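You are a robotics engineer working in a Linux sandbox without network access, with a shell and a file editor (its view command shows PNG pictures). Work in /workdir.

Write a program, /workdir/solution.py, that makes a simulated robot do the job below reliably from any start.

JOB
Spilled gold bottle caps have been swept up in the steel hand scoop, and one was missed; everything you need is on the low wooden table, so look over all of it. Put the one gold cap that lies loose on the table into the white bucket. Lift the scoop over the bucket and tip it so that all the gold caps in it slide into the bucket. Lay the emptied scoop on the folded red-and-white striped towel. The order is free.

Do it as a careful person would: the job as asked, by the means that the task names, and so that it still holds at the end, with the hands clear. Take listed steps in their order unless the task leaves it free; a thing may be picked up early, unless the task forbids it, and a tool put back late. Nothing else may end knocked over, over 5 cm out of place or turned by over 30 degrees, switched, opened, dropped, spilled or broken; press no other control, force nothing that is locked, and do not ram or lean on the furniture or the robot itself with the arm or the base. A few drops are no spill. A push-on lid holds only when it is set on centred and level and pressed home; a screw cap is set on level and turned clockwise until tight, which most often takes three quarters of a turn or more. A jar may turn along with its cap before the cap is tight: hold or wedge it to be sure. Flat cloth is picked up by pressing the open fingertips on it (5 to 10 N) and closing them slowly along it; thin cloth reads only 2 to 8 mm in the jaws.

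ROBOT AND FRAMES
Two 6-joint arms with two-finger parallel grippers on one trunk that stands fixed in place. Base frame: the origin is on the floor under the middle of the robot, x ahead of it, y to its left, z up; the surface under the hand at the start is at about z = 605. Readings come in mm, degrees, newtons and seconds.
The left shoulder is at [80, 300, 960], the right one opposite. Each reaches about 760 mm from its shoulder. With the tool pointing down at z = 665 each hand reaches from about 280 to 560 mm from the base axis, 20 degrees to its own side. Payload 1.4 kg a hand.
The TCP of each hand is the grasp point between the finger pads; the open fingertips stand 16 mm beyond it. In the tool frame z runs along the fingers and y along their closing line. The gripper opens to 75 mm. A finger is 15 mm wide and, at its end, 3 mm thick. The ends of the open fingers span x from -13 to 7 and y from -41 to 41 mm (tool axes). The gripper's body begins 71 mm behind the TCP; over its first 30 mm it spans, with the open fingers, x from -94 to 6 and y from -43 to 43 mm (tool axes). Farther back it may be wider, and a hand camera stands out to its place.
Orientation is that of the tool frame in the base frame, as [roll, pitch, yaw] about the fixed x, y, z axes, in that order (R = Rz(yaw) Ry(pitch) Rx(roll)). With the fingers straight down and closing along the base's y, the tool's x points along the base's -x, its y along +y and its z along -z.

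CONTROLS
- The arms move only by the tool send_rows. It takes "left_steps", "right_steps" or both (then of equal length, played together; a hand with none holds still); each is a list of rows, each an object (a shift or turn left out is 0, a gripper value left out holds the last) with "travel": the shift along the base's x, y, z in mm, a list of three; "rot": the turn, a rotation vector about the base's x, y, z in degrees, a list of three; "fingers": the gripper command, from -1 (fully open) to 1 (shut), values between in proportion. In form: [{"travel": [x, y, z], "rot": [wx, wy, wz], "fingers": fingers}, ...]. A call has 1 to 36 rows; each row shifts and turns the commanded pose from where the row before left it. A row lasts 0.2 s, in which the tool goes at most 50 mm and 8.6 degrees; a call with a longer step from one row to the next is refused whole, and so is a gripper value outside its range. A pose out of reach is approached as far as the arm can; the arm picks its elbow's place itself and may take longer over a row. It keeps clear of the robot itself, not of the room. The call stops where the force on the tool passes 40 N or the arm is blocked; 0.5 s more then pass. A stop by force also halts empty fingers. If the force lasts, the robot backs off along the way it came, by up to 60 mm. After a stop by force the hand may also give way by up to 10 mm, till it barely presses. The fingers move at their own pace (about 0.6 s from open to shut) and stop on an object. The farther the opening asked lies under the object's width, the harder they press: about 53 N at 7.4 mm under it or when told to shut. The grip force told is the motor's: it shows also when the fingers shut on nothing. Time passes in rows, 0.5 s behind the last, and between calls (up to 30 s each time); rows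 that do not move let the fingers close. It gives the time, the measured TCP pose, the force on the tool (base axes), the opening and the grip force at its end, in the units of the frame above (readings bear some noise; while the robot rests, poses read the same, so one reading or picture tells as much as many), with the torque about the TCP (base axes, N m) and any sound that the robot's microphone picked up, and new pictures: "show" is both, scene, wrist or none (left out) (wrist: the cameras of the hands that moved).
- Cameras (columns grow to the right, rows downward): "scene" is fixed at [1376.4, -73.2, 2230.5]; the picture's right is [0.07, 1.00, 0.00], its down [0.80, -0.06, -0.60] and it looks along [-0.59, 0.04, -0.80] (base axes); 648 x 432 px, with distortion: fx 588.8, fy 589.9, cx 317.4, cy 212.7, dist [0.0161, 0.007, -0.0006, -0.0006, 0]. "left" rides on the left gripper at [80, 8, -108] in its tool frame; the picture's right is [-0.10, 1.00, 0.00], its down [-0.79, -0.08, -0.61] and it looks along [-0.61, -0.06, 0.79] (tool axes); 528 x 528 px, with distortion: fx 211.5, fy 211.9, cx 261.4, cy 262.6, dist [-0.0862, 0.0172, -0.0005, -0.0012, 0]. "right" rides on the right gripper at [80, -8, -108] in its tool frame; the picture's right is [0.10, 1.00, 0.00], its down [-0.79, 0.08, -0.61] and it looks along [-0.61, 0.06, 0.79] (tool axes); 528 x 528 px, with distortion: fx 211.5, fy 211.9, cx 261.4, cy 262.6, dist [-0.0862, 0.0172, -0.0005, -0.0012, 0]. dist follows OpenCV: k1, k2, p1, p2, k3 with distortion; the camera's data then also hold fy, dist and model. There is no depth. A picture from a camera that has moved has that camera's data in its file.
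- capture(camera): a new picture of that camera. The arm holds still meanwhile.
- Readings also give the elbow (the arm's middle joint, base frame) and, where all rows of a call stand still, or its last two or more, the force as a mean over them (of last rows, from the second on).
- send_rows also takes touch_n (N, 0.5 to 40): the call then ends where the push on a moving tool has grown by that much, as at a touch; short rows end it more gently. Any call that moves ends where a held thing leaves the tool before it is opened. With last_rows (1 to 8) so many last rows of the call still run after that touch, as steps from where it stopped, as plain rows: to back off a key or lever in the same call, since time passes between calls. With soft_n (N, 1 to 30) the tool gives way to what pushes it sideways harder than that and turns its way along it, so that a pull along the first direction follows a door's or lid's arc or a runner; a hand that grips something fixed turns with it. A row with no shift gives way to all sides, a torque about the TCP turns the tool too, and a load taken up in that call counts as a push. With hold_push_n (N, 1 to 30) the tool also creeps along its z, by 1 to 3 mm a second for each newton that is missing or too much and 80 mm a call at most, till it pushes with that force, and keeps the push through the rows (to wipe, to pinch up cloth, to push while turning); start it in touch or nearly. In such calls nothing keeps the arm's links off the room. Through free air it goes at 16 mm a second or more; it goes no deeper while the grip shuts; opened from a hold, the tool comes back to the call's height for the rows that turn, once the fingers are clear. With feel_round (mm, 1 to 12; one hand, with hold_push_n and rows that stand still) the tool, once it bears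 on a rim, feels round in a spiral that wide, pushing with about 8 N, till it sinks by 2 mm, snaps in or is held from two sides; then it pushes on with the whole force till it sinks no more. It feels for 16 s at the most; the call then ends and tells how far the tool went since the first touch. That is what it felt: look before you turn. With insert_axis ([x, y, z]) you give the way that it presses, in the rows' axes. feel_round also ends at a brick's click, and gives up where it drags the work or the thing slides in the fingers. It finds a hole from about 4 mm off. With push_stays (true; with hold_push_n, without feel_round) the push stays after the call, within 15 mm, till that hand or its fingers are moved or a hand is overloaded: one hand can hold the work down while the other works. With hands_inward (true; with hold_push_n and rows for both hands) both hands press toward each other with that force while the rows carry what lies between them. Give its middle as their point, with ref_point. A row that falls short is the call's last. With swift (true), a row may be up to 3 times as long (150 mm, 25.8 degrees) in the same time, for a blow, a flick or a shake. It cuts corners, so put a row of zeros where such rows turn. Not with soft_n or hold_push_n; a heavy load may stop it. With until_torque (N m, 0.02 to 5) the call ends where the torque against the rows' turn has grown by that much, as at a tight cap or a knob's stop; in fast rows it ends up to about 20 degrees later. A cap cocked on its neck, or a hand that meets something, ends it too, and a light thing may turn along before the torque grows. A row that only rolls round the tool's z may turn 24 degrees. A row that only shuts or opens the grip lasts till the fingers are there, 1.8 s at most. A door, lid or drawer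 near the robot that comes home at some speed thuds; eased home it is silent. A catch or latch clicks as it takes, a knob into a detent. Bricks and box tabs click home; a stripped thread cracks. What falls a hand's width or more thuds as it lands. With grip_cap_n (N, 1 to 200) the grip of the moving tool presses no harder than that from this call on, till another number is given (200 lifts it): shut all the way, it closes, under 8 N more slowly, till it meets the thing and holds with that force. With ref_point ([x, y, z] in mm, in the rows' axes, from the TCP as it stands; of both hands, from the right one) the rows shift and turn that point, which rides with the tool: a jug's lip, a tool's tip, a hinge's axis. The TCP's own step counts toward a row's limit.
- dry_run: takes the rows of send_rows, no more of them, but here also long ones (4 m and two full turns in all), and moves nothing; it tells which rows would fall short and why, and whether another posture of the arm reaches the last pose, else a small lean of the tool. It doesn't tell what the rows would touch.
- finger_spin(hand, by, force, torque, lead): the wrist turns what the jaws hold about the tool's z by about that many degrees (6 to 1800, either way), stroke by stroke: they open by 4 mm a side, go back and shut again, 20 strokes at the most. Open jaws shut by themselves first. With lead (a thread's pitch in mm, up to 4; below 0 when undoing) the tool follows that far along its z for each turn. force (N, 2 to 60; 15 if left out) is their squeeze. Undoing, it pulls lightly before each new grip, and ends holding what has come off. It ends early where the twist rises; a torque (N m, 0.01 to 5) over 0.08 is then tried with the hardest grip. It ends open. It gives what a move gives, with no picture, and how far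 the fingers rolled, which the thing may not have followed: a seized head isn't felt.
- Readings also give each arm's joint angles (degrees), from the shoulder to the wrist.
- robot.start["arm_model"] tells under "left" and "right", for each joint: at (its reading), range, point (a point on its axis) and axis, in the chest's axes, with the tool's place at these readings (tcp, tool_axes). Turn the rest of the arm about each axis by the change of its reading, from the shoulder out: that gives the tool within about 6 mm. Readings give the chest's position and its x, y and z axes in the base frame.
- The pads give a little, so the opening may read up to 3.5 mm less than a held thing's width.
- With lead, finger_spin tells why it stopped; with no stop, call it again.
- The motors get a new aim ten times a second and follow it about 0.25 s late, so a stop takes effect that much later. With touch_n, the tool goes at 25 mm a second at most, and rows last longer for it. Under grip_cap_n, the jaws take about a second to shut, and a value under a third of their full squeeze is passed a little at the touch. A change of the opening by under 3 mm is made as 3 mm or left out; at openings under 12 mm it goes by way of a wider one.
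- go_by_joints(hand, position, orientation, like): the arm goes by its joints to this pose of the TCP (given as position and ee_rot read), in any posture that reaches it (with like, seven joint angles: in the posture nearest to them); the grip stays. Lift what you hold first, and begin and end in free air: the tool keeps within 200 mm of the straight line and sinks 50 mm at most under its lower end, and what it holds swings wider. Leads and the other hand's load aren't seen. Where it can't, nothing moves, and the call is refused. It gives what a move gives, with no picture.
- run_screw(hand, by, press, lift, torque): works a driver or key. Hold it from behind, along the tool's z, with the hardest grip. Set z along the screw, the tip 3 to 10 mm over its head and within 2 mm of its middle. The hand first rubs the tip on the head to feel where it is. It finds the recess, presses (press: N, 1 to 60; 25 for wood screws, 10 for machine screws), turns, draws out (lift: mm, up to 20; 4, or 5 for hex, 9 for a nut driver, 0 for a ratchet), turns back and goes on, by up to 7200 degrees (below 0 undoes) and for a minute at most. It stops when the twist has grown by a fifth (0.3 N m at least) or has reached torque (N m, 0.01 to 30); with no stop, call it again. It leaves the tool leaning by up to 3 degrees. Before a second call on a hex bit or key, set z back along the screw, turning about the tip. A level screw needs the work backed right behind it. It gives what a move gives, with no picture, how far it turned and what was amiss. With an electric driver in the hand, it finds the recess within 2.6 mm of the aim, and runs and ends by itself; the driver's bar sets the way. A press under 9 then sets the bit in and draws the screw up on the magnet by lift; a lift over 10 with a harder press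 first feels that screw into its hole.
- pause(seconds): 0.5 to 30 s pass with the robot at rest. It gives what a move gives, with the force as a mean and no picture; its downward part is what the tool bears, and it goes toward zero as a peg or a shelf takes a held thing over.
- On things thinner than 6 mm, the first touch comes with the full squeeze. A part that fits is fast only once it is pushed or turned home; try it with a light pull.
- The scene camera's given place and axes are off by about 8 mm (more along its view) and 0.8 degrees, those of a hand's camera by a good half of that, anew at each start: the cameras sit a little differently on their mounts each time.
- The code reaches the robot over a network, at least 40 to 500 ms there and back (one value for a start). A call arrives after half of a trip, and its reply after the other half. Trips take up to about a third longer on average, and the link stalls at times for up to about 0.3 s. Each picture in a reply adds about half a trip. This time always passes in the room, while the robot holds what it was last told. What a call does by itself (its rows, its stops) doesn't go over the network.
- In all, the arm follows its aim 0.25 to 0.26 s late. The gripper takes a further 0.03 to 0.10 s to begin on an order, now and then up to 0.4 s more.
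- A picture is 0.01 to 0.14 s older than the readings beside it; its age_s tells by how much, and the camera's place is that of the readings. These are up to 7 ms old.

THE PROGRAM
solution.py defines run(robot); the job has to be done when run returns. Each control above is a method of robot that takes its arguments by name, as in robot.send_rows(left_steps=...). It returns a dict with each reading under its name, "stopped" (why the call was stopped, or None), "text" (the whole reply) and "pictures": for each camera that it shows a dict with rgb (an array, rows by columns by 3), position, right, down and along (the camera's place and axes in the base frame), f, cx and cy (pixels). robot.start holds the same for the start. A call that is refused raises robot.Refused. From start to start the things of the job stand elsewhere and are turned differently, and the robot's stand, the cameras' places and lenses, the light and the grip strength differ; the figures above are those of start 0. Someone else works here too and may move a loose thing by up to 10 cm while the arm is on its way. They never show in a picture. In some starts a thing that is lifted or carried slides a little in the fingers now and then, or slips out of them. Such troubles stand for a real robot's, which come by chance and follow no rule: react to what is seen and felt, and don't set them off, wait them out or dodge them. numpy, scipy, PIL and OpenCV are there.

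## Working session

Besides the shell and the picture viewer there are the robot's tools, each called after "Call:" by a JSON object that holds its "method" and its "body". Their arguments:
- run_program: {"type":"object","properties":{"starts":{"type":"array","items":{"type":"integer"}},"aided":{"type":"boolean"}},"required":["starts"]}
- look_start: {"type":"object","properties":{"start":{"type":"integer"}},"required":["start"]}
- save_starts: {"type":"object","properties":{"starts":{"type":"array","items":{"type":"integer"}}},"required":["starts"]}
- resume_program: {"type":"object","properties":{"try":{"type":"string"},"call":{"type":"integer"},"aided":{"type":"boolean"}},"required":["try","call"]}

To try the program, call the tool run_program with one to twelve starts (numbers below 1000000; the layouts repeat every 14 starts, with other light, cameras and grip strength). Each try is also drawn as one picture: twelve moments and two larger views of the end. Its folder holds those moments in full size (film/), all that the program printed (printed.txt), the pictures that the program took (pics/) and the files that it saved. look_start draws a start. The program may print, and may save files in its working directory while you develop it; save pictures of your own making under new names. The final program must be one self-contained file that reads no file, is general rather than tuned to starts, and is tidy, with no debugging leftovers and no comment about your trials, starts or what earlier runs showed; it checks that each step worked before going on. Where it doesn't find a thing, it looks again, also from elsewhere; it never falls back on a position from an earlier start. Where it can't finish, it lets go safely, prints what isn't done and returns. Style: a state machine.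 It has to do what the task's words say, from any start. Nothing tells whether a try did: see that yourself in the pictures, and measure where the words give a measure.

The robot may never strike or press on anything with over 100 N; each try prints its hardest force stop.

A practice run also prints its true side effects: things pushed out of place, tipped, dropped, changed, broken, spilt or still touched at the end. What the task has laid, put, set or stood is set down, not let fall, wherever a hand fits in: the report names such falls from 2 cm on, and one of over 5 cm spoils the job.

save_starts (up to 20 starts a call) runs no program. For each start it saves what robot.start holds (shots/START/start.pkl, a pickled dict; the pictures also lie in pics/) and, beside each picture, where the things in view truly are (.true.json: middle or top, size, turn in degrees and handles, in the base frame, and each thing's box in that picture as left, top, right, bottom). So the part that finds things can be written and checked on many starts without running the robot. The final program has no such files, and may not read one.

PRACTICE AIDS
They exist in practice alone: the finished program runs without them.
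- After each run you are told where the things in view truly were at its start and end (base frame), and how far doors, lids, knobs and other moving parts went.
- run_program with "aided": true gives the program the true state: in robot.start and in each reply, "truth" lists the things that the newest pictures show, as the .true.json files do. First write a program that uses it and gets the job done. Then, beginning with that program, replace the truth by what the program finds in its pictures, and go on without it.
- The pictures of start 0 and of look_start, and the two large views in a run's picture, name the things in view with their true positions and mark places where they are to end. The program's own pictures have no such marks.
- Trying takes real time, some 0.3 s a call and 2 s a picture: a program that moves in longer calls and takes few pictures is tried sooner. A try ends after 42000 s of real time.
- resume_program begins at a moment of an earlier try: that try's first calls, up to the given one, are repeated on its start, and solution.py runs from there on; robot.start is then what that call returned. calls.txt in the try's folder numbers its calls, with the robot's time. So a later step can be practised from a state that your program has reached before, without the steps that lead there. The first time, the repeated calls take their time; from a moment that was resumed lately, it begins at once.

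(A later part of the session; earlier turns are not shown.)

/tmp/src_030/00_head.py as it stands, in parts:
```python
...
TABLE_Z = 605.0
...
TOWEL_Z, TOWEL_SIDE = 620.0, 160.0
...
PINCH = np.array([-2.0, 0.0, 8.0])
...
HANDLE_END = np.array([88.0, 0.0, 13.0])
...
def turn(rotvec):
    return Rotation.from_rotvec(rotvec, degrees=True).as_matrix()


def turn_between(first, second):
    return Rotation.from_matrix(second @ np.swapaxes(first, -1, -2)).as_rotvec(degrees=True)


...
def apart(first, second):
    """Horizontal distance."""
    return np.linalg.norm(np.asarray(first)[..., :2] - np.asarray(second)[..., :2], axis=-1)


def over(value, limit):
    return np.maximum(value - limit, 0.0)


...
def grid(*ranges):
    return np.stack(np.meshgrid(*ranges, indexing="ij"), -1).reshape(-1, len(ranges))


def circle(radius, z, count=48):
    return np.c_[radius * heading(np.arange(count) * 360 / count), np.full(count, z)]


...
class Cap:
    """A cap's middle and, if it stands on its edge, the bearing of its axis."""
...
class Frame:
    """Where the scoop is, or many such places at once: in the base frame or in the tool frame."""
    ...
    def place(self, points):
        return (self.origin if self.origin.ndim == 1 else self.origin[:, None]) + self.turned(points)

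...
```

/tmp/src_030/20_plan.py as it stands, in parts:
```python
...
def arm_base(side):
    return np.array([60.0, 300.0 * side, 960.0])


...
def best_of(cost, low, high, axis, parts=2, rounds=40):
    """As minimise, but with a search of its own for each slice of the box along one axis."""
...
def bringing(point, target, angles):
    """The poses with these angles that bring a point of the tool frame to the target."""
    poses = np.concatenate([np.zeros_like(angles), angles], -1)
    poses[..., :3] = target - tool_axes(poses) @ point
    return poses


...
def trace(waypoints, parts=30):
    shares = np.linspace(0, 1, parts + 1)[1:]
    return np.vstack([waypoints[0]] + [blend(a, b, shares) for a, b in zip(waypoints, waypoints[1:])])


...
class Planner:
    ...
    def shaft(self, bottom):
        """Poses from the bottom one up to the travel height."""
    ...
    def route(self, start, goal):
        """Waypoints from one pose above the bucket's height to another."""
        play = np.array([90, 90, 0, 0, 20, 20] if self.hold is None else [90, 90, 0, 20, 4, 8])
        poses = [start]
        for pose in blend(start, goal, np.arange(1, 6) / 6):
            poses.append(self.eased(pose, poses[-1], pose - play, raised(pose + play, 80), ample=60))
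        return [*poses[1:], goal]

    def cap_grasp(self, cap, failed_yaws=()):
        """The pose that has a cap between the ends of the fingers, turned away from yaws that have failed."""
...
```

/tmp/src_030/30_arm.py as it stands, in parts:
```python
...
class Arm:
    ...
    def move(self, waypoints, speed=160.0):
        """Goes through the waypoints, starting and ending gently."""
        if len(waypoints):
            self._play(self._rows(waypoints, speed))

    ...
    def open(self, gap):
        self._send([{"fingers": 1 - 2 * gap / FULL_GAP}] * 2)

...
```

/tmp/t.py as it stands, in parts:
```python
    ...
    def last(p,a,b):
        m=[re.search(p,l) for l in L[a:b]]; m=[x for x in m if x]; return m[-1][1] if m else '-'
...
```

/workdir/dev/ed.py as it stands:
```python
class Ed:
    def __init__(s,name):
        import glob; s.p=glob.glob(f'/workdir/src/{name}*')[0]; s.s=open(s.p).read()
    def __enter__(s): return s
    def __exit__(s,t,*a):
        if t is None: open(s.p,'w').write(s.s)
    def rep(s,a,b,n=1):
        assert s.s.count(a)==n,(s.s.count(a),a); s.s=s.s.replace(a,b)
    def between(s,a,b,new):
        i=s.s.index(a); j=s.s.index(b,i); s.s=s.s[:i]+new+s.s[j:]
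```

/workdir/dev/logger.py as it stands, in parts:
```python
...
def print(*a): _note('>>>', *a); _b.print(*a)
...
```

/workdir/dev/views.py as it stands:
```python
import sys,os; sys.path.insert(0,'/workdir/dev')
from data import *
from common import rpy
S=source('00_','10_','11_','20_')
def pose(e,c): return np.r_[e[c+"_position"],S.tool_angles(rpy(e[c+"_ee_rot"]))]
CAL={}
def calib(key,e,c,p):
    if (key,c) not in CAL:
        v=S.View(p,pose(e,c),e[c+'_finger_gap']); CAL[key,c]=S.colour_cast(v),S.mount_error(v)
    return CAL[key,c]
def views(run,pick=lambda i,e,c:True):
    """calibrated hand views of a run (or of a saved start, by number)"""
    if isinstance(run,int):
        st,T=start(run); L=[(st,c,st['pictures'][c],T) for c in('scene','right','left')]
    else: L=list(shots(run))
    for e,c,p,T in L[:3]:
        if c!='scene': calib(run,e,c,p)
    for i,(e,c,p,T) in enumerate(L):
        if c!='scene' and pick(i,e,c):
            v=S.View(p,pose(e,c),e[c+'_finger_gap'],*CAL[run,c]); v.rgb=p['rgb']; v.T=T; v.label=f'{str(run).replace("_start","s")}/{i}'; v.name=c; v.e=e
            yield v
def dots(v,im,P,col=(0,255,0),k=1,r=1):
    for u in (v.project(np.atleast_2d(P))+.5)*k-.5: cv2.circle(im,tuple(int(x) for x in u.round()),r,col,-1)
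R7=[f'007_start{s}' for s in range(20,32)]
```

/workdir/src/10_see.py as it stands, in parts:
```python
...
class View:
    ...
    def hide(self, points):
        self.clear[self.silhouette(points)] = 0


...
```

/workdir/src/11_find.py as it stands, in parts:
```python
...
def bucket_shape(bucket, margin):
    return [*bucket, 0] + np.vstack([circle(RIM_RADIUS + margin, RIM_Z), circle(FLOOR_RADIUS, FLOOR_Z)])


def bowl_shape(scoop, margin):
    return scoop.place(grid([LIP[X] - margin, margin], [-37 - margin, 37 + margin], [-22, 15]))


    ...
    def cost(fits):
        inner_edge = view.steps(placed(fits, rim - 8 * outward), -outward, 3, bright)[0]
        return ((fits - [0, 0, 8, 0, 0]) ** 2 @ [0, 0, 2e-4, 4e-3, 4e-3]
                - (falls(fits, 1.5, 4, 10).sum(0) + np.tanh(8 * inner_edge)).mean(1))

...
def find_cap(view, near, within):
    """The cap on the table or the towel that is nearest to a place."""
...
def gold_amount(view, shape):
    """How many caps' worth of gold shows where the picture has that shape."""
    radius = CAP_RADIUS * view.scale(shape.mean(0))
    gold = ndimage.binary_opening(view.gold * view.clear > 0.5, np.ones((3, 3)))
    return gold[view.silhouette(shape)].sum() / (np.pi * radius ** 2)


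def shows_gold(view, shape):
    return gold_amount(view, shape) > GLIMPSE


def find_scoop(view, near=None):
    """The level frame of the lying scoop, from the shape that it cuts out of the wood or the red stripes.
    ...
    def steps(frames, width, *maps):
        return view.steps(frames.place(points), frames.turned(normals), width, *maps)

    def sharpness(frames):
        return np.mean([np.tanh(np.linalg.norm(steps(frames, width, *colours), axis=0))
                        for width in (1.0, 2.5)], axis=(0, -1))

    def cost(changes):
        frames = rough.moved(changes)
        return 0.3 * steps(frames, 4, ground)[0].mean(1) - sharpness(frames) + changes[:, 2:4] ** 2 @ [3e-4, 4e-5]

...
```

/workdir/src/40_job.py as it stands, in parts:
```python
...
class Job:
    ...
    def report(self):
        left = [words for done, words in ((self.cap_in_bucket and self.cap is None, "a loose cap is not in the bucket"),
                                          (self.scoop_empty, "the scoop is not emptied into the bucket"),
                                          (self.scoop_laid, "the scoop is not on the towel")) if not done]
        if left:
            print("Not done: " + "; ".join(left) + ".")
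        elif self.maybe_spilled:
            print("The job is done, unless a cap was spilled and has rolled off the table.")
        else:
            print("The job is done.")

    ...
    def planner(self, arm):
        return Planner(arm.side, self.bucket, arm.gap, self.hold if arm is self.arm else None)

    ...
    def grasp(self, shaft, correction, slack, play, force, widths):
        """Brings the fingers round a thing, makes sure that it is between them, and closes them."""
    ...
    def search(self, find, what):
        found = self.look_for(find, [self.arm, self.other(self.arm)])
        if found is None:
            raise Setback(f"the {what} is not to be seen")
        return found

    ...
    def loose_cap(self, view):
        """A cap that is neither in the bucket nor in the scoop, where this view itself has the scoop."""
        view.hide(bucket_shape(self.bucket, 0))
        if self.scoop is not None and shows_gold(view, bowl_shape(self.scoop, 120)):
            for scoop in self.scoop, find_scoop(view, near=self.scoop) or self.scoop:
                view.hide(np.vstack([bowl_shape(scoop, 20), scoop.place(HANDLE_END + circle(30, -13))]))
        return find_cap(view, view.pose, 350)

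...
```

```bash
cd /workdir && cat > /tmp/reg3.py <<'E'
import sys,re,copy; sys.path.insert(0,'/workdir/dev')
from views import *
from multiprocessing import Pool
def shape(s,m): return np.vstack([S.bowl_shape(s,m), s.place(S.HANDLE_END+S.circle(10+m,-13))])
def inbowl(T):
    s=T['scoop']; R=S.turn(s['yaw']*S.UP); out=[]
    for c in T['caps']:
        l=(np.array(c)-s['centre'])@R
        out.append('S' if -108<l[0]<25 and abs(l[1])<35 else 'B' if S.apart(c,T['bucket']['centre'])<105 else 'L')
    return out
def one(r):
  out=[]; calls={}; scoop=None; k=None
  for l in open(f'/workdir/runs/{r}/trace.txt'):
    m=re.search(r'capture \w+ pic(\d+) (\S+)',l)
    if m: k,tag=int(m[1]),m[2]
    if 'find_scoop' in l and 'None' not in l:
        n=[float(x) for x in re.findall(r'-?\d+\.\d*',l)]; scoop=S.Frame(np.array(n[:3]),S.turn(n[3]*S.UP))
    if 'find_cap' in l and scoop is not None: calls[k]=(tag,scoop)
  for v in views(r,lambda i,e,c:i in calls):
    tag,scoop=calls[int(v.label.split('/')[1])]
    if v.pose[2]<705 or 'scoop' not in v.T: continue
    v.hide(S.bucket_shape(np.array(v.T['bucket']['centre'][:2]),0))
    if not S.shows_gold(v,S.bowl_shape(scoop,120)): continue
    seen=S.find_scoop(v,near=scoop); clear=v.clear.copy(); res=[]
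    for hs in ([(scoop,25)],[(seen or scoop,20)],[(seen or scoop,20),(scoop,20)],[(seen or scoop,5)]):
        v.clear=clear.copy()
        for s,m in hs: v.hide(shape(s,m))
        c=S.find_cap(v,v.pose,350); res.append(int(c is not None))
    out.append((v.label,tag[:6],seen is not None,'L' in inbowl(v.T),len(v.T['caps']),tuple(res)))
  return out
R=[r.split('/')[-1] for r in sorted(glob.glob('/workdir/runs/02[0129]*')+glob.glob('/workdir/runs/030*')) if os.path.exists(r+'/log.pkl')]
with Pool(2) as P: A=sum(P.map(one,R,1),[])
from collections import defaultdict
D=defaultdict(list)
for a in A: D[a[1:]].append(a[0])
for k in sorted(D): print(k,len(D[k]),D[k][:5])
E
timeout 570 python /tmp/reg3.py
```

```text
('pick_c', False, True, 3, (1, 1, 1, 1)) 7 ['020s84/10', '020s90/20', '021s113/74', '021s98/10', '022s126/10']
('pick_c', True, False, 3, (0, 0, 0, 0)) 24 ['029s155/67', '029s155/69', '029s155/71', '029s155/73', '029s155/75']
('pick_c', True, True, 3, (0, 1, 0, 1)) 5 ['020s85/43', '020s85/45', '030s169/41', '030s169/43', '030s169/54']
('pick_c', True, True, 3, (1, 1, 1, 1)) 20 ['020s85/56', '020s85/58', '020s85/60', '020s85/71', '020s85/73']
('survey', False, False, 3, (0, 0, 0, 0)) 88 ['020s110/17', '020s111/19', '020s84/37', '020s84/39', '020s84/41']
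('survey', False, False, 3, (0, 0, 0, 1)) 3 ['020s89/72', '020s89/111', '020s89/125']
('survey', False, False, 3, (1, 1, 1, 1)) 1 ['029s155/82']
('survey', False, True, 3, (0, 0, 0, 0)) 14 ['020s85/50', '020s85/65', '020s85/80', '020s85/95', '020s85/110']
('survey', False, True, 3, (0, 1, 1, 1)) 1 ['021s113/38']
('survey', False, True, 3, (1, 1, 1, 1)) 44 ['020s110/5', '020s111/5', '020s124/5', '020s84/5', '020s85/5']
('survey', True, False, 3, (0, 0, 0, 0)) 182 ['020s110/18', '020s111/20', '020s124/17', '020s124/18', '020s84/17']
('survey', True, False, 3, (1, 0, 0, 0)) 14 ['029s155/62', '029s155/95', '030s169/88', '030s169/89', '030s169/102']
('survey', True, True, 3, (0, 0, 0, 0)) 9 ['020s85/36', '021s113/37', '021s113/39', '021s113/43', '021s113/45']
('survey', True, True, 3, (0, 0, 0, 1)) 4 ['021s113/41', '030s168/55', '030s168/59', '030s168/63']
('survey', True, True, 3, (0, 1, 1, 1)) 3 ['020s85/37', '030s169/35', '030s169/49']
('survey', True, True, 3, (1, 1, 1, 1)) 20 ['020s85/38', '020s85/51', '020s85/66', '020s85/81', '020s85/96']
```

```bash
cd /workdir && cat > /tmp/e1.py <<'E'
import sys; sys.path.insert(0,'/workdir/dev')
from ed import Ed
with Ed('40') as e:
    e.between('    def loose_cap(self, view):','    def bucket_gained','''    def loose_cap(self, view):
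        view.hide(bucket_shape(self.bucket, 0))
        self.hide_scoop(view, 20)
        return find_cap(view, view.pose, 350)

    def hide_scoop(self, view, margin):
        """Hides the caps in the lying scoop from a view from above, where that view has the scoop."""
        high = view.pose[Z] > TABLE_Z + 100
        if high and self.scoop is not None and shows_gold(view, bowl_shape(self.scoop, 120)):
            scoop = find_scoop(view, near=self.scoop) or self.scoop
            handle_end = scoop.place(HANDLE_END + circle(10 + margin, -13))
            view.hide(np.vstack([bowl_shape(scoop, margin), handle_end]))

''')
    e.rep('''            view.hide(bucket_shape(self.bucket, -30))
''','''            view.hide(bucket_shape(self.bucket, -30))
            self.hide_scoop(view, 5)
''')
E
python /tmp/e1.py; cat > /tmp/reg4.py <<'E'
import sys,re,copy; sys.path.insert(0,'/workdir/dev')
from views import *
from multiprocessing import Pool
def one(r):
  out=[]
  for v in views(r,lambda i,e,c:e['tag'].endswith('bucket_gained') or (e['tag']=='pour' and c=='right')):
    b=np.array(v.T['bucket']['centre'][:2]); g=v.gold.copy()
    if v.e['tag']=='pour': sh=np.array(v.T['scoop']['centre'])+S.grid([-80,80],[-80,80],[-140,70])
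    else: sh=[*b,0]+S.circle(120,609)
    a=S.gold_amount(v,sh); v.gold=np.float32(g>0.85); out.append((v.label,v.e['tag'][:4],a,S.gold_amount(v,sh)))
  return out
R=[r.split('/')[-1] for r in sorted(glob.glob('/workdir/runs/02*')+glob.glob('/workdir/runs/030*')) if os.path.exists(r+'/log.pkl')]
with Pool(2) as P: A=sum(P.map(one,R,1),[])
for t in 'put_','lay_','surv','pour':
    B=[a for a in A if a[1]==t]; print(t,len(B),[f'{a[2]:.2f}/{a[3]:.2f}' for a in B if a[2]>0 or t!='pour'])
E
timeout 570 python /tmp/reg4.py
```

```text
put_ 10 ['1.31/1.19', '1.34/1.21', '1.35/1.25', '1.22/1.09', '1.20/1.03', '1.29/1.23', '1.37/1.25', '1.22/1.11', '1.22/1.13', '1.45/1.36']
lay_ 11 ['4.03/3.67', '3.21/2.91', '3.40/3.12', '2.22/2.05', '2.97/2.69', '2.72/2.48', '2.85/2.66', '2.02/1.92', '1.94/1.79', '2.35/2.18', '3.88/3.57']
surv 0 []
pour 64 []
```

```bash
cd /workdir && cat > /tmp/e1.py <<'E'
import sys; sys.path.insert(0,'/workdir/dev')
from ed import Ed
with Ed('11') as e:
    e.rep('''GLIMPSE = 0.2
CELL = 3.0
''','''# A cap reads stronger on the gold map than brightly lit wood; a glimpse is the least of it that counts.
STRONG_GOLD, GLIMPSE = 0.85, 0.2

# The x and y of the cells in which pictures are laid out flat on the table.
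CELL = 3.0
''')
    e.rep('strength > 0.85','strength > STRONG_GOLD')
    e.rep('view.gold * view.clear > 0.5','view.gold * view.clear > STRONG_GOLD')
E
python /tmp/e1.py; dev/build; python -m pyflakes solution.py 2>&1 | head; python -m black --version 2>&1|head -1; awk 'length>110' solution.py | wc -l; awk 'length>120' solution.py | wc -l; python - <<'E'
import re,collections,ast
s=open('/workdir/solution.py').read()
c=collections.Counter(re.findall(r'[A-Za-z_]\w*',s))
t=ast.parse(s); names=set()
for n in ast.walk(t):
    if isinstance(n,(ast.FunctionDef,ast.ClassDef)): names.add(n.name)
    if isinstance(n,ast.Name) and isinstance(n.ctx,ast.Store): names.add(n.id)
    if isinstance(n,ast.Attribute) and isinstance(n.ctx,ast.Store): names.add(n.attr)
    if isinstance(n,ast.arg): names.add(n.arg)
print([n for n in names if c[n]<2])
E
awk 'length>110 {print FILENAME":"FNR": "$0}' src/*.py; dev/build dev/logger.py dev/drills.py
```

```text
1438 solution.py
python3.13: No module named pyflakes
python3.13: No module named black
10
0
['put_cap', 'survey', 'lay_scoop', 'recover', 'finish', 'pick_scoop', 'return_cap', 'let_go', 'pick_cap', 'draw_bucket']
src/11_find.py:166:         return 0.3 * steps(frames, 4, ground)[0].mean(1) - sharpness(frames) + changes[:, 2:4] ** 2 @ [3e-4, 4e-5]
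src/11_find.py:184:     stands_out = near is not None or (in_sight > 0.5 and min(contrast[left].mean(), contrast[~left].mean()) > 0.08)
src/11_find.py:194:         return sum(weight * ndimage.gaussian_filter(edges, blur) for blur, weight in ((1, 1), (3, 1), (9, -0.6)))
src/20_plan.py:148:             strain += over(radii + 15, np.hypot(over(centres[..., X], front), over(centres[..., Z], top))).max(1)
src/20_plan.py:198:         return bringing(PINCH, cap.middle, best_of(cost, [plain - 115, -25, -12], [plain + 115, 28, 12], axis=0))
src/40_job.py:301:         left = [words for done, words in ((self.cap_in_bucket and self.cap is None, "a loose cap is not in the bucket"),
src/40_job.py:337:         return planner.cost(planner.cap_grasp(self.cap)[None])[0] + 0.2 * apart(arm_base(arm.side), self.cap.middle)
src/40_job.py:357:                 mover.move(self.planner(mover).route(mover.aim, goal), speed=160 if self.hold is None else 120)
src/40_job.py:470:             return planner.shaft(planner.cap_grasp(Cap(np.r_[self.towel[:2], TOWEL_Z + 125], 50 * self.arm.side)))
src/40_job.py:517:         return np.r_[self.scoop.place(point) - last.place(point), turn_between(last.axes, self.scoop.axes)[Z], 0, 0]
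1541 solution.py
```

```bash
cd /workdir && cat > /tmp/e1.py <<'E'
import sys; sys.path.insert(0,'/workdir/dev')
from ed import Ed
with Ed('11') as e:
    e.rep('''        return 0.3 * steps(frames, 4, ground)[0].mean(1) - sharpness(frames) + changes[:, 2:4] ** 2 @ [3e-4, 4e-5]
''','''        return (0.3 * steps(frames, 4, ground)[0].mean(1) - sharpness(frames)
                + changes[:, 2:4] ** 2 @ [3e-4, 4e-5])
''')
    e.rep('''    stands_out = near is not None or (in_sight > 0.5 and min(contrast[left].mean(), contrast[~left].mean()) > 0.08)
''','''    weaker_side = min(contrast[left].mean(), contrast[~left].mean())
    stands_out = near is not None or (in_sight > 0.5 and weaker_side > 0.08)
''')
    e.rep('''        return sum(weight * ndimage.gaussian_filter(edges, blur) for blur, weight in ((1, 1), (3, 1), (9, -0.6)))
''','''        fine, middling, coarse = (ndimage.gaussian_filter(edges, blur) for blur in (1, 3, 9))
        return fine + middling - 0.6 * coarse
''')
with Ed('20') as e:
    e.rep('''            strain += over(radii + 15, np.hypot(over(centres[..., X], front), over(centres[..., Z], top))).max(1)
''','''            from_body = np.hypot(over(centres[..., X], front), over(centres[..., Z], top))
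            strain += over(radii + 15, from_body).max(1)
''')
    e.rep('''        return bringing(PINCH, cap.middle, best_of(cost, [plain - 115, -25, -12], [plain + 115, 28, 12], axis=0))
''','''        angles = best_of(cost, [plain - 115, -25, -12], [plain + 115, 28, 12], axis=0)
        return bringing(PINCH, cap.middle, angles)
''')
with Ed('40') as e:
    e.between('        left = [words for done','        if left:','''        parts = {"a loose cap is not in the bucket": self.cap_in_bucket and self.cap is None,
                 "the scoop is not emptied into the bucket": self.scoop_empty,
                 "the scoop is not on the towel": self.scoop_laid}
        left = [words for words, done in parts.items() if not done]
''')
    e.rep('''        return planner.cost(planner.cap_grasp(self.cap)[None])[0] + 0.2 * apart(arm_base(arm.side), self.cap.middle)
''','''        grasp = planner.cap_grasp(self.cap)
        return planner.cost(grasp[None])[0] + 0.2 * apart(arm_base(arm.side), self.cap.middle)
''')
    e.rep('''                mover.move(self.planner(mover).route(mover.aim, goal), speed=160 if self.hold is None else 120)
''','''                route = self.planner(mover).route(mover.aim, goal)
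                mover.move(route, speed=160 if self.hold is None else 120)
''')
    e.rep('''            return planner.shaft(planner.cap_grasp(Cap(np.r_[self.towel[:2], TOWEL_Z + 125], 50 * self.arm.side)))
''','''            above = Cap(np.r_[self.towel[:2], TOWEL_Z + 125], 50 * self.arm.side)
            return planner.shaft(planner.cap_grasp(above))
''')
    e.rep('''        return np.r_[self.scoop.place(point) - last.place(point), turn_between(last.axes, self.scoop.axes)[Z], 0, 0]
''','''        turned = turn_between(last.axes, self.scoop.axes)[Z]
        return np.r_[self.scoop.place(point) - last.place(point), turned, 0, 0]
''')
E
python /tmp/e1.py; dev/build dev/logger.py; grep -n -B1 -A4 "held thing left" runs/030_start169/trace.txt | cut -c1-150; sed -n '231,236p' runs/030_start169/calls.txt | cut -c1-150
```

```text
1504 solution.py
129-#86 t135.8 l pick_scoop>grasp>grip n3 [527.7 213.4 625.2  -5.9   5.4  -0.1] F[-5.4, 0.8, 3.2] g21.0/60.2  
130:#87 t138.8 l pour>retreat n19 [523.4 213.3 748.7  -5.5   3.8  -0. ] F[0.0, 0.5, -0.3] g0.0/45.7 STOP in row 9 (left hand): the held thing left the
131:>>> POUR: stopped in row 9 (left hand): the held thing left the tool
132-#88 t141.8 l recover>retreat n12 [506.4 205.  927.7  -6.    5.8  -0.2] F[9.9, -2.5, 2.3] g0.0/45.7  
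133-#89 pause recover>settle
134-#90 t145.2 l recover>release>open n2 [506.2 205.1 927.7  -6.    5.8  -0.2] F[4.0, -1.1, -0.1] g61.3/0.0  
135-#91 t147.6 l survey>search>look_for>travel n9 [332.  331.1 959.1  -0.3   4.7   0.2] F[5.7, -1.0, 1.5] g61.3/0.1  
--
336-#230 t348.6 l pick_scoop>grasp>grip n3 [538.2 214.4 625.2  -3.5   5.5  -0.1] F[-3.6, 0.3, 2.6] g21.0/60.4  
337:#231 t351.1 l pour>retreat n18 [533.4 215.  725.9  -3.5   3.6   0.1] F[0.4, 0.5, 1.0] g0.0/43.6 STOP in row 7 (left hand): the held thing left the
338:>>> POUR: stopped in row 7 (left hand): the held thing left the tool
339-#232 t354.3 l recover>retreat n13 [523.9 218.  928.8  -3.1   9.2  -0.3] F[-3.8, 1.0, -2.9] g0.0/43.8  
340-#233 pause recover>settle
341-#234 t357.7 l recover>release>open n2 [524.1 218.4 930.1  -3.3   9.6   0. ] F[7.2, -1.9, 2.0] g61.8/0.1  
342-#235 t360.2 l survey>search>look_for>travel n10 [333.  330.2 958.8  -0.1   5.1   0.4] F[3.8, -1.0, 1.2] g61.8/0.1  
231 351.1 s send_rows
232 354.3 s send_rows
233 356.3 s pause
234 357.7 s send_rows
235 360.2 s send_rows
236 360.3 s capture
```

Call:
{"method": "resume_program", "body": {"try": "030_start169", "call": 235, "aided": true}}

```text
start 169: the program ran to its end; ended at 532 s after 102 calls; force stops 0; side effects: none; picture: runs/031_start169/film.png
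truly, at the start (base frame, mm): spare screw cap middle [444.0, -321.0, 613.0], turned -10.0 degrees; bucket middle [500.0, -100.0, 737.0], turned -90.0 degrees; flour scoop middle [450.0, 210.0, 626.0], turned 0.0 degrees; spare screw cap middle [450.0, 208.0, 622.0], turned -90.0 degrees; spare screw cap middle [414.0, 209.0, 621.0], turned -90.0 degrees; folded tea towel middle [340.0, 70.0, 613.0], turned -90.0 degrees; bucket handle middle [367.0, -100.0, 843.0], turned to 93.0 degrees (shut 93.0, open -93.0)
truly, at the end (base frame, mm): bucket middle [500.0, -99.0, 737.0], turned -89.0 degrees; flour scoop middle [348.0, 74.0, 642.0], turned 63.0 degrees; folded tea towel middle [340.0, 70.0, 613.0], turned -90.0 degrees; bucket handle middle [367.0, -101.0, 843.0], turned to 93.0 degrees (shut 93.0, open -93.0)
truly, parts that move: bucket handle turns from 93 (shut) to -93 (open) degrees: 93 at the start, 93 to 93 on the way, 93 at the end
The job is done.
```

```bash
cd /workdir && python dev/sum.py 031; dev/build; grep -c "_Log\|pickle\|truth" solution.py; cp -r src /tmp/src_031
```

```text
031_start169 L1 t532 n99 bucket[0. 0.] towel[0. 0.] scoop-towel[ 8.  4. 29.] tilt2 in3 rel- short0 
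1448 solution.py
0
```

View /workdir/runs/031_start169/film.png

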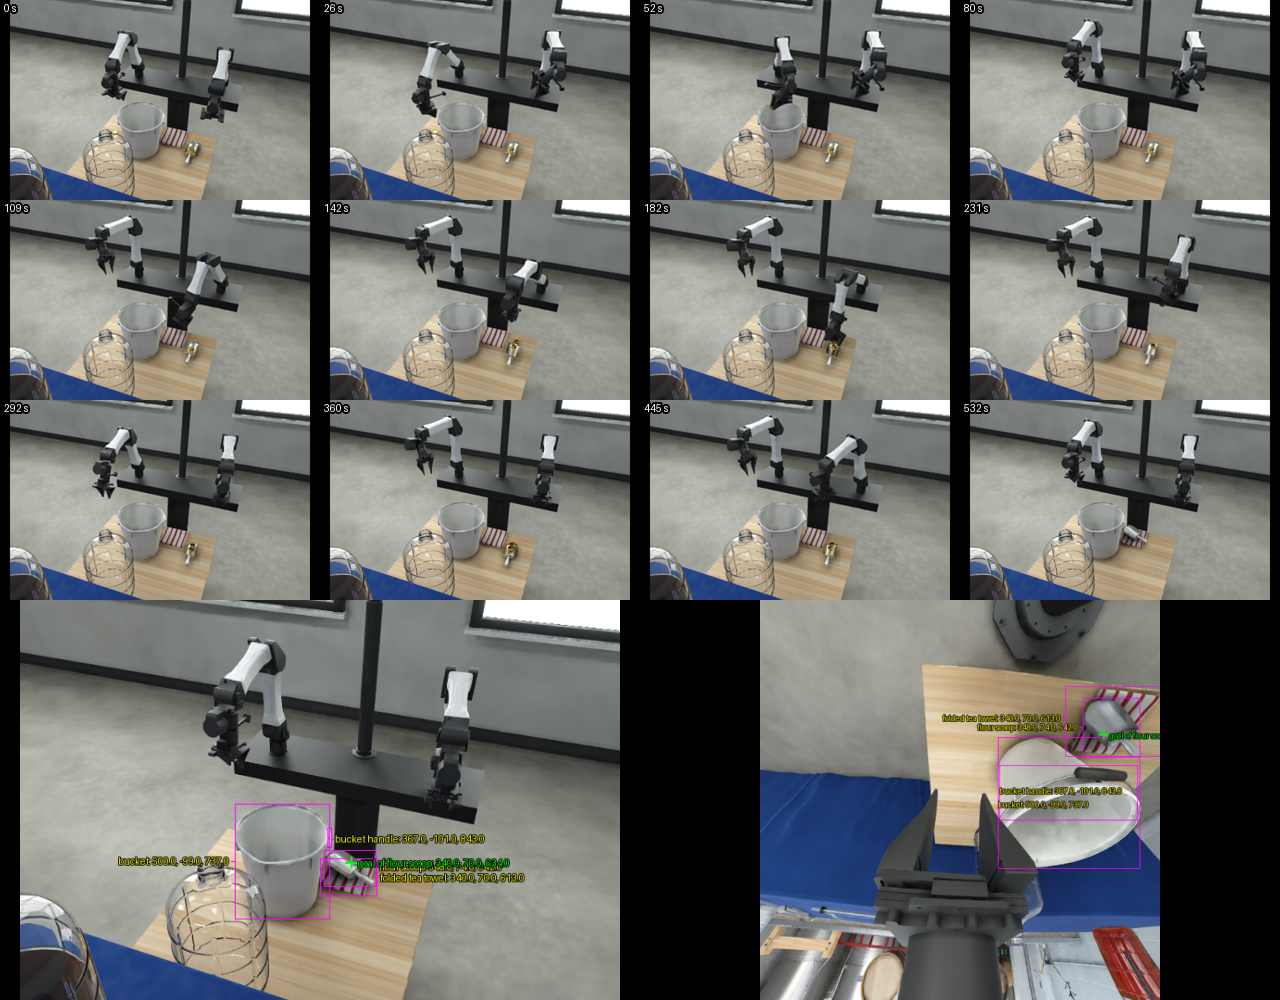

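Call:
{"method": "run_program", "body": {"starts": [300,301,302,303,304,305,306,307,308,309,310,311], "aided": false}}

```text
start 300: the program ran to its end; ended at 221 s after 117 calls; force stops 0; side effects: none; picture: runs/032_start300/film.png
truly, at the start (base frame, mm): spare screw cap middle [348.0, -255.0, 613.0], turned 3.0 degrees; bucket middle [500.0, -50.0, 737.0], turned -90.0 degrees; flour scoop middle [450.0, 260.0, 626.0], turned 0.0 degrees; spare screw cap middle [450.0, 258.0, 622.0], turned -90.0 degrees; spare screw cap middle [414.0, 259.0, 621.0], turned -90.0 degrees; folded tea towel middle [340.0, 120.0, 613.0], turned -90.0 degrees; bucket handle middle [367.0, -50.0, 843.0], turned to 93.0 degrees (shut 93.0, open -93.0)
truly, at the end (base frame, mm): bucket middle [500.0, -50.0, 737.0], turned -90.0 degrees; flour scoop middle [351.0, 126.0, 642.0], turned 54.0 degrees; folded tea towel middle [340.0, 120.0, 613.0], turned -90.0 degrees; bucket handle middle [367.0, -50.0, 843.0], turned to 93.0 degrees (shut 93.0, open -93.0)
truly, parts that move: bucket handle turns from 93 (shut) to -93 (open) degrees: 93 at the start, 93 to 93 on the way, 93 at the end
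The job is done.

start 301: the program ran to its end; ended at 202 s after 116 calls; force stops 0; side effects: none; picture: runs/032_start301/film.png
truly, at the start (base frame, mm): spare screw cap middle [395.0, -201.0, 613.0], turned 62.0 degrees; bucket middle [500.0, 0.0, 737.0], turned -90.0 degrees; flour scoop middle [450.0, 310.0, 626.0], turned 0.0 degrees; spare screw cap middle [450.0, 308.0, 622.0], turned -90.0 degrees; spare screw cap middle [414.0, 309.0, 621.0], turned -90.0 degrees; folded tea towel middle [340.0, 170.0, 613.0], turned -90.0 degrees; bucket handle middle [367.0, 0.0, 843.0], turned to 93.0 degrees (shut 93.0, open -93.0)
truly, at the end (base frame, mm): bucket middle [500.0, 0.0, 737.0], turned -90.0 degrees; flour scoop middle [340.0, 184.0, 642.0], turned 49.0 degrees; folded tea towel middle [340.0, 170.0, 613.0], turned -90.0 degrees; bucket handle middle [367.0, 0.0, 843.0], turned to 93.0 degrees (shut 93.0, open -93.0)
truly, parts that move: bucket handle turns from 93 (shut) to -93 (open) degrees: 93 at the start, 93 to 93 on the way, 93 at the end
The job is done.

start 302: the program ran to its end; ended at 229 s after 117 calls; force stops 0; side effects: none; picture: runs/032_start302/film.png
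truly, at the start (base frame, mm): spare screw cap middle [317.0, -263.0, 613.0], turned -74.0 degrees; bucket middle [500.0, -50.0, 737.0], turned -90.0 degrees; flour scoop middle [450.0, 260.0, 626.0], turned 0.0 degrees; spare screw cap middle [450.0, 258.0, 622.0], turned -90.0 degrees; spare screw cap middle [414.0, 259.0, 621.0], turned -90.0 degrees; folded tea towel middle [340.0, 120.0, 613.0], turned -90.0 degrees; bucket handle middle [367.0, -50.0, 843.0], turned to 93.0 degrees (shut 93.0, open -93.0)
truly, at the end (base frame, mm): bucket middle [499.0, -48.0, 737.0], turned -88.0 degrees; flour scoop middle [344.0, 124.0, 642.0], turned 58.0 degrees; folded tea towel middle [340.0, 120.0, 613.0], turned -90.0 degrees; bucket handle middle [366.0, -51.0, 843.0], turned to 93.0 degrees (shut 93.0, open -93.0)
truly, parts that move: bucket handle turns from 93 (shut) to -93 (open) degrees: 93 at the start, 93 to 93 on the way, 93 at the end
The job is done.

start 303: the program ran to its end; ended at 225 s after 119 calls; force stops 0; side effects: none; picture: runs/032_start303/film.png
truly, at the start (base frame, mm): spare screw cap middle [417.0, -272.0, 613.0], turned -173.0 degrees; bucket middle [550.0, -100.0, 737.0], turned -90.0 degrees; flour scoop middle [500.0, 210.0, 626.0], turned 0.0 degrees; spare screw cap middle [500.0, 208.0, 622.0], turned -90.0 degrees; spare screw cap middle [464.0, 209.0, 621.0], turned -90.0 degrees; folded tea towel middle [390.0, 70.0, 613.0], turned -90.0 degrees; bucket handle middle [417.0, -100.0, 843.0], turned to 93.0 degrees (shut 93.0, open -93.0)
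truly, at the end (base frame, mm): bucket middle [551.0, -100.0, 737.0], turned -90.0 degrees; flour scoop middle [396.0, 77.0, 642.0], turned 78.0 degrees; folded tea towel middle [390.0, 70.0, 613.0], turned -90.0 degrees; bucket handle middle [418.0, -100.0, 843.0], turned to 93.0 degrees (shut 93.0, open -93.0)
truly, parts that move: bucket handle turns from 93 (shut) to -93 (open) degrees: 93 at the start, 93 to 93 on the way, 93 at the end
The job is done.

start 304: the program ran to its end; ended at 432 s after 255 calls; force stops 0; side effects: none; picture: runs/032_start304/film.png
truly, at the start (base frame, mm): spare screw cap middle [523.0, -227.0, 613.0], turned -90.0 degrees; bucket middle [600.0, -50.0, 737.0], turned -90.0 degrees; flour scoop middle [550.0, 260.0, 626.0], turned 0.0 degrees; spare screw cap middle [550.0, 258.0, 622.0], turned -90.0 degrees; spare screw cap middle [514.0, 259.0, 621.0], turned -90.0 degrees; folded tea towel middle [440.0, 120.0, 613.0], turned -90.0 degrees; bucket handle middle [467.0, -50.0, 843.0], turned to 93.0 degrees (shut 93.0, open -93.0)
truly, at the end (base frame, mm): bucket middle [623.0, -75.0, 737.0], turned -95.0 degrees; flour scoop middle [450.0, 122.0, 642.0], turned 50.0 degrees; spare screw cap middle [569.0, -57.0, 625.0], turned -5.0 degrees; folded tea towel middle [440.0, 120.0, 613.0], turned -90.0 degrees; bucket handle middle [491.0, -64.0, 843.0], turned to 93.0 degrees (shut 93.0, open -93.0)
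truly, parts that move: bucket handle turns from 93 (shut) to -93 (open) degrees: 93 at the start, 93 to 93 on the way, 93 at the end
PUT_CAP: the arm does not get at the bucket's floor
DRAW_BUCKET: stopped in row 4 (right hand): the held thing left the tool
DRAW_BUCKET: stopped in row 1 (right hand): the held thing left the tool
DRAW_BUCKET: stopped in row 7 (right hand): the held thing left the tool
PUT_CAP: stopped in row 5 (right hand): the held thing left the tool
The job is done.

start 305: the program ran to its end; ended at 196 s after 118 calls; force stops 0; side effects: none; picture: runs/032_start305/film.png
truly, at the start (base frame, mm): spare screw cap middle [363.0, -215.0, 613.0], turned -34.0 degrees; bucket middle [550.0, -50.0, 737.0], turned -90.0 degrees; flour scoop middle [500.0, 260.0, 626.0], turned 0.0 degrees; spare screw cap middle [500.0, 258.0, 622.0], turned -90.0 degrees; spare screw cap middle [464.0, 259.0, 621.0], turned -90.0 degrees; folded tea towel middle [390.0, 120.0, 613.0], turned -90.0 degrees; bucket handle middle [417.0, -50.0, 843.0], turned to 93.0 degrees (shut 93.0, open -93.0)
truly, at the end (base frame, mm): spare screw cap middle [568.0, -62.0, 617.0], turned 172.0 degrees; bucket middle [550.0, -51.0, 737.0], turned -90.0 degrees; flour scoop middle [400.0, 125.0, 642.0], turned 60.0 degrees; spare screw cap middle [466.0, -49.0, 625.0], turned 127.0 degrees; spare screw cap middle [517.0, -68.0, 617.0], turned -90.0 degrees; folded tea towel middle [390.0, 120.0, 613.0], turned -90.0 degrees; bucket handle middle [417.0, -51.0, 843.0], turned to 93.0 degrees (shut 93.0, open -93.0)
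truly, parts that move: bucket handle turns from 93 (shut) to -93 (open) degrees: 93 at the start, 93 to 93 on the way, 93 at the end
The job is done.

start 306: the program ran to its end; ended at 241 s after 123 calls; force stops 0; side effects: none; picture: runs/032_start306/film.png
truly, at the start (base frame, mm): spare screw cap middle [530.0, -283.0, 613.0], turned -80.0 degrees; bucket middle [550.0, -50.0, 737.0], turned -90.0 degrees; flour scoop middle [500.0, 260.0, 626.0], turned 0.0 degrees; spare screw cap middle [500.0, 258.0, 622.0], turned -90.0 degrees; spare screw cap middle [464.0, 259.0, 621.0], turned -90.0 degrees; folded tea towel middle [390.0, 120.0, 613.0], turned -90.0 degrees; bucket handle middle [417.0, -50.0, 843.0], turned to 93.0 degrees (shut 93.0, open -93.0)
truly, at the end (base frame, mm): bucket middle [525.0, -117.0, 737.0], turned -99.0 degrees; flour scoop middle [389.0, 121.0, 642.0], turned 50.0 degrees; folded tea towel middle [390.0, 120.0, 613.0], turned -90.0 degrees; bucket handle middle [394.0, -97.0, 843.0], turned to 93.0 degrees (shut 93.0, open -93.0)
truly, parts that move: bucket handle turns from 93 (shut) to -93 (open) degrees: 93 at the start, 93 to 93 on the way, 93 at the end
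The job is done.

start 307: the program ran to its end; ended at 205 s after 119 calls; force stops 0; side effects: none; picture: runs/032_start307/film.png
truly, at the start (base frame, mm): spare screw cap middle [449.0, -345.0, 613.0], turned 21.0 degrees; bucket middle [500.0, -50.0, 737.0], turned -90.0 degrees; flour scoop middle [450.0, 260.0, 626.0], turned 0.0 degrees; spare screw cap middle [450.0, 258.0, 622.0], turned -90.0 degrees; spare screw cap middle [414.0, 259.0, 621.0], turned -90.0 degrees; folded tea towel middle [340.0, 120.0, 613.0], turned -90.0 degrees; bucket handle middle [367.0, -50.0, 843.0], turned to 93.0 degrees (shut 93.0, open -93.0)
truly, at the end (base frame, mm): bucket middle [501.0, -50.0, 737.0], turned -90.0 degrees; flour scoop middle [346.0, 117.0, 642.0], turned 57.0 degrees; folded tea towel middle [340.0, 120.0, 613.0], turned -90.0 degrees; bucket handle middle [368.0, -50.0, 843.0], turned to 93.0 degrees (shut 93.0, open -93.0)
truly, parts that move: bucket handle turns from 93 (shut) to -93 (open) degrees: 93 at the start, 93 to 93 on the way, 93 at the end
The job is done.

start 308: the program ran to its end; ended at 258 s after 122 calls; force stops 0; side effects: none; picture: runs/032_start308/film.png
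truly, at the start (base frame, mm): spare screw cap middle [353.0, -267.0, 613.0], turned -49.0 degrees; bucket middle [550.0, -50.0, 737.0], turned -90.0 degrees; flour scoop middle [500.0, 260.0, 626.0], turned 0.0 degrees; spare screw cap middle [500.0, 258.0, 622.0], turned -90.0 degrees; spare screw cap middle [464.0, 259.0, 621.0], turned -90.0 degrees; folded tea towel middle [390.0, 120.0, 613.0], turned -90.0 degrees; bucket handle middle [417.0, -50.0, 843.0], turned to 93.0 degrees (shut 93.0, open -93.0)
truly, at the end (base frame, mm): bucket middle [550.0, -50.0, 737.0], turned -90.0 degrees; flour scoop middle [390.0, 129.0, 642.0], turned 65.0 degrees; folded tea towel middle [390.0, 120.0, 613.0], turned -90.0 degrees; bucket handle middle [417.0, -50.0, 843.0], turned to 93.0 degrees (shut 93.0, open -93.0)
truly, parts that move: bucket handle turns from 93 (shut) to -93 (open) degrees: 93 at the start, 93 to 93 on the way, 93 at the end
The job is done.

start 309: the program ran to its end; ended at 508 s after 267 calls; force stops 0; side effects: spare cap on the floor; picture: runs/032_start309/film.png
truly, at the start (base frame, mm): spare screw cap middle [444.0, -321.0, 613.0], turned -10.0 degrees; bucket middle [500.0, -100.0, 737.0], turned -90.0 degrees; flour scoop middle [450.0, 210.0, 626.0], turned 0.0 degrees; spare screw cap middle [450.0, 208.0, 622.0], turned -90.0 degrees; spare screw cap middle [414.0, 209.0, 621.0], turned -90.0 degrees; folded tea towel middle [340.0, 70.0, 613.0], turned -90.0 degrees; bucket handle middle [367.0, -100.0, 843.0], turned to 93.0 degrees (shut 93.0, open -93.0)
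truly, at the end (base frame, mm): bucket middle [501.0, -100.0, 737.0], turned -90.0 degrees; flour scoop middle [343.0, 72.0, 642.0], turned 68.0 degrees; spare screw cap middle [-72.0, 516.0, 8.0], turned 146.0 degrees; folded tea towel middle [340.0, 70.0, 613.0], turned -90.0 degrees; bucket handle middle [369.0, -100.0, 843.0], turned to 93.0 degrees (shut 93.0, open -93.0)
truly, parts that move: bucket handle turns from 93 (shut) to -93 (open) degrees: 93 at the start, 93 to 93 on the way, 93 at the end
POUR: stopped in row 11 (left hand): the held thing left the tool
The job is done, unless a cap was spilled and has rolled off the table.

start 310: the program ran to its end; ended at 205 s after 115 calls; force stops 0; side effects: none; picture: runs/032_start310/film.png
truly, at the start (base frame, mm): spare screw cap middle [389.0, -207.0, 613.0], turned -135.0 degrees; bucket middle [500.0, 0.0, 737.0], turned -90.0 degrees; flour scoop middle [450.0, 310.0, 626.0], turned 0.0 degrees; spare screw cap middle [450.0, 308.0, 622.0], turned -90.0 degrees; spare screw cap middle [414.0, 309.0, 621.0], turned -90.0 degrees; folded tea towel middle [340.0, 170.0, 613.0], turned -90.0 degrees; bucket handle middle [367.0, 0.0, 843.0], turned to 93.0 degrees (shut 93.0, open -93.0)
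truly, at the end (base frame, mm): bucket middle [500.0, 0.0, 737.0], turned -90.0 degrees; flour scoop middle [342.0, 178.0, 643.0], turned 43.0 degrees; spare screw cap middle [502.0, 60.0, 617.0], turned 94.0 degrees; folded tea towel middle [340.0, 170.0, 613.0], turned -90.0 degrees; bucket handle middle [367.0, 0.0, 843.0], turned to 93.0 degrees (shut 93.0, open -93.0)
truly, parts that move: bucket handle turns from 93 (shut) to -93 (open) degrees: 93 at the start, 93 to 93 on the way, 93 at the end
The job is done.

start 311: the program ran to its end; ended at 229 s after 115 calls; force stops 0; side effects: none; picture: runs/032_start311/film.png
truly, at the start (base frame, mm): spare screw cap middle [365.0, -329.0, 613.0], turned 62.0 degrees; bucket middle [511.0, -127.0, 737.0], turned -4.0 degrees; flour scoop middle [450.0, 260.0, 626.0], turned 0.0 degrees; spare screw cap middle [450.0, 258.0, 622.0], turned -90.0 degrees; spare screw cap middle [414.0, 259.0, 621.0], turned -90.0 degrees; folded tea towel middle [340.0, 120.0, 613.0], turned -90.0 degrees; bucket handle middle [501.0, -259.0, 843.0], turned to 93.0 degrees (shut 93.0, open -93.0)
truly, at the end (base frame, mm): bucket middle [512.0, -127.0, 737.0], turned -4.0 degrees; flour scoop middle [345.0, 123.0, 642.0], turned 43.0 degrees; folded tea towel middle [340.0, 120.0, 613.0], turned -90.0 degrees; bucket handle middle [502.0, -259.0, 843.0], turned to 93.0 degrees (shut 93.0, open -93.0)
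truly, parts that move: bucket handle turns from 93 (shut) to -93 (open) degrees: 93 at the start, 93 to 93 on the way, 93 at the end
The job is done.
```

```bash
cd /workdir && ls runs/032_start300 runs/032_start300/pics | head -120 | tr '\n' ' '; cat runs/032_start300/pics/*left.json | head -c 700; echo; cat runs/032_start304/printed.txt | head; head -3 runs/032_start304/calls.txt
```

```text
runs/032_start300: calls.txt film film.png pics printed.txt solution.py  runs/032_start300/pics: 000_left.json 000_left.png 000_right.json 000_right.png 000_scene.json 000_scene.png 006_right.json 006_right.png 007_left.json 007_left.png 008_right.json 008_right.png 012_left.json 012_left.png 014_right.json 014_right.png 018_left.json 018_left.png 021_left.json 021_left.png 022_right.json 022_right.png 024_right.json 024_right.png 035_right.json 035_right.png 041_left.json 041_left.png 042_right.json 042_right.png 061_right.json 061_right.png 065_left.json 065_left.png 066_right.json 066_right.png 068_left.json 068_left.png 069_left.json 069_left.png 072_right.json 072_right.png 074_left.json 074_left.png 078_right.json 078_right.png 081_right.json 081_right.png 082_left.json 082_left.png 087_right.json 087_right.png 089_right.json 089_right.png 090_left.json 090_left.png 093_left.json 093_left.png 102_left.json 102_left.png 106_left.json 106_left.png 108_left.json 108_left.png 109_right.json 109_right.png 112_right.json 112_right.png 113_left.json 113_left.png 117_right.json 117_right.png 119_right.json 119_right.png 120_left.json 120_left.png 123_left.json 123_left.png 135_left.json 135_left.png 141_right.json 141_right.png 144_right.json 144_right.png 145_left.json 145_left.png {"position": [317.5, 308.7, 993.0], "right": [0.1016, 0.9948, 0.0067], "down": [0.7838, -0.0843, 0.6153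], "along": [0.6127, -0.0573, -0.7883], "f": 211.5, "cx": 261.4, "cy": 262.6, "fy": 211.9, "dist": [-0.0862, 0.0172, -0.0005, -0.0012, 0], "model": "radial", "age_s": 0.111}{"position": [241.9, 336.8, 1059.4], "right": [0.0983, 0.9951, 0.0111], "down": [0.7365, -0.0803, 0.6718], "along": [0.6693, -0.0578, -0.7407], "f": 211.5, "cx": 261.4, "cy": 262.6, "fy": 211.9, "dist": [-0.0862, 0.0172, -0.0005, -0.0012, 0], "model": "radial", "age_s": 0.114}{"position": [327.2, 424.9, 1060.4], "right": [0.9466, 0.3134, 0.0757], "down": [-0.0431, -0.1101, 0.993], "along": [0.3195, -0.9432, -0.0906], "f"
PUT_CAP: the arm does not get at the bucket's floor
DRAW_BUCKET: stopped in row 4 (right hand): the held thing left the tool
DRAW_BUCKET: stopped in row 1 (right hand): the held thing left the tool
DRAW_BUCKET: stopped in row 7 (right hand): the held thing left the tool
PUT_CAP: stopped in row 5 (right hand): the held thing left the tool
The job is done.
1 2.0 s send_rows
2 3.5 s send_rows
3 4.9 s send_rows
```

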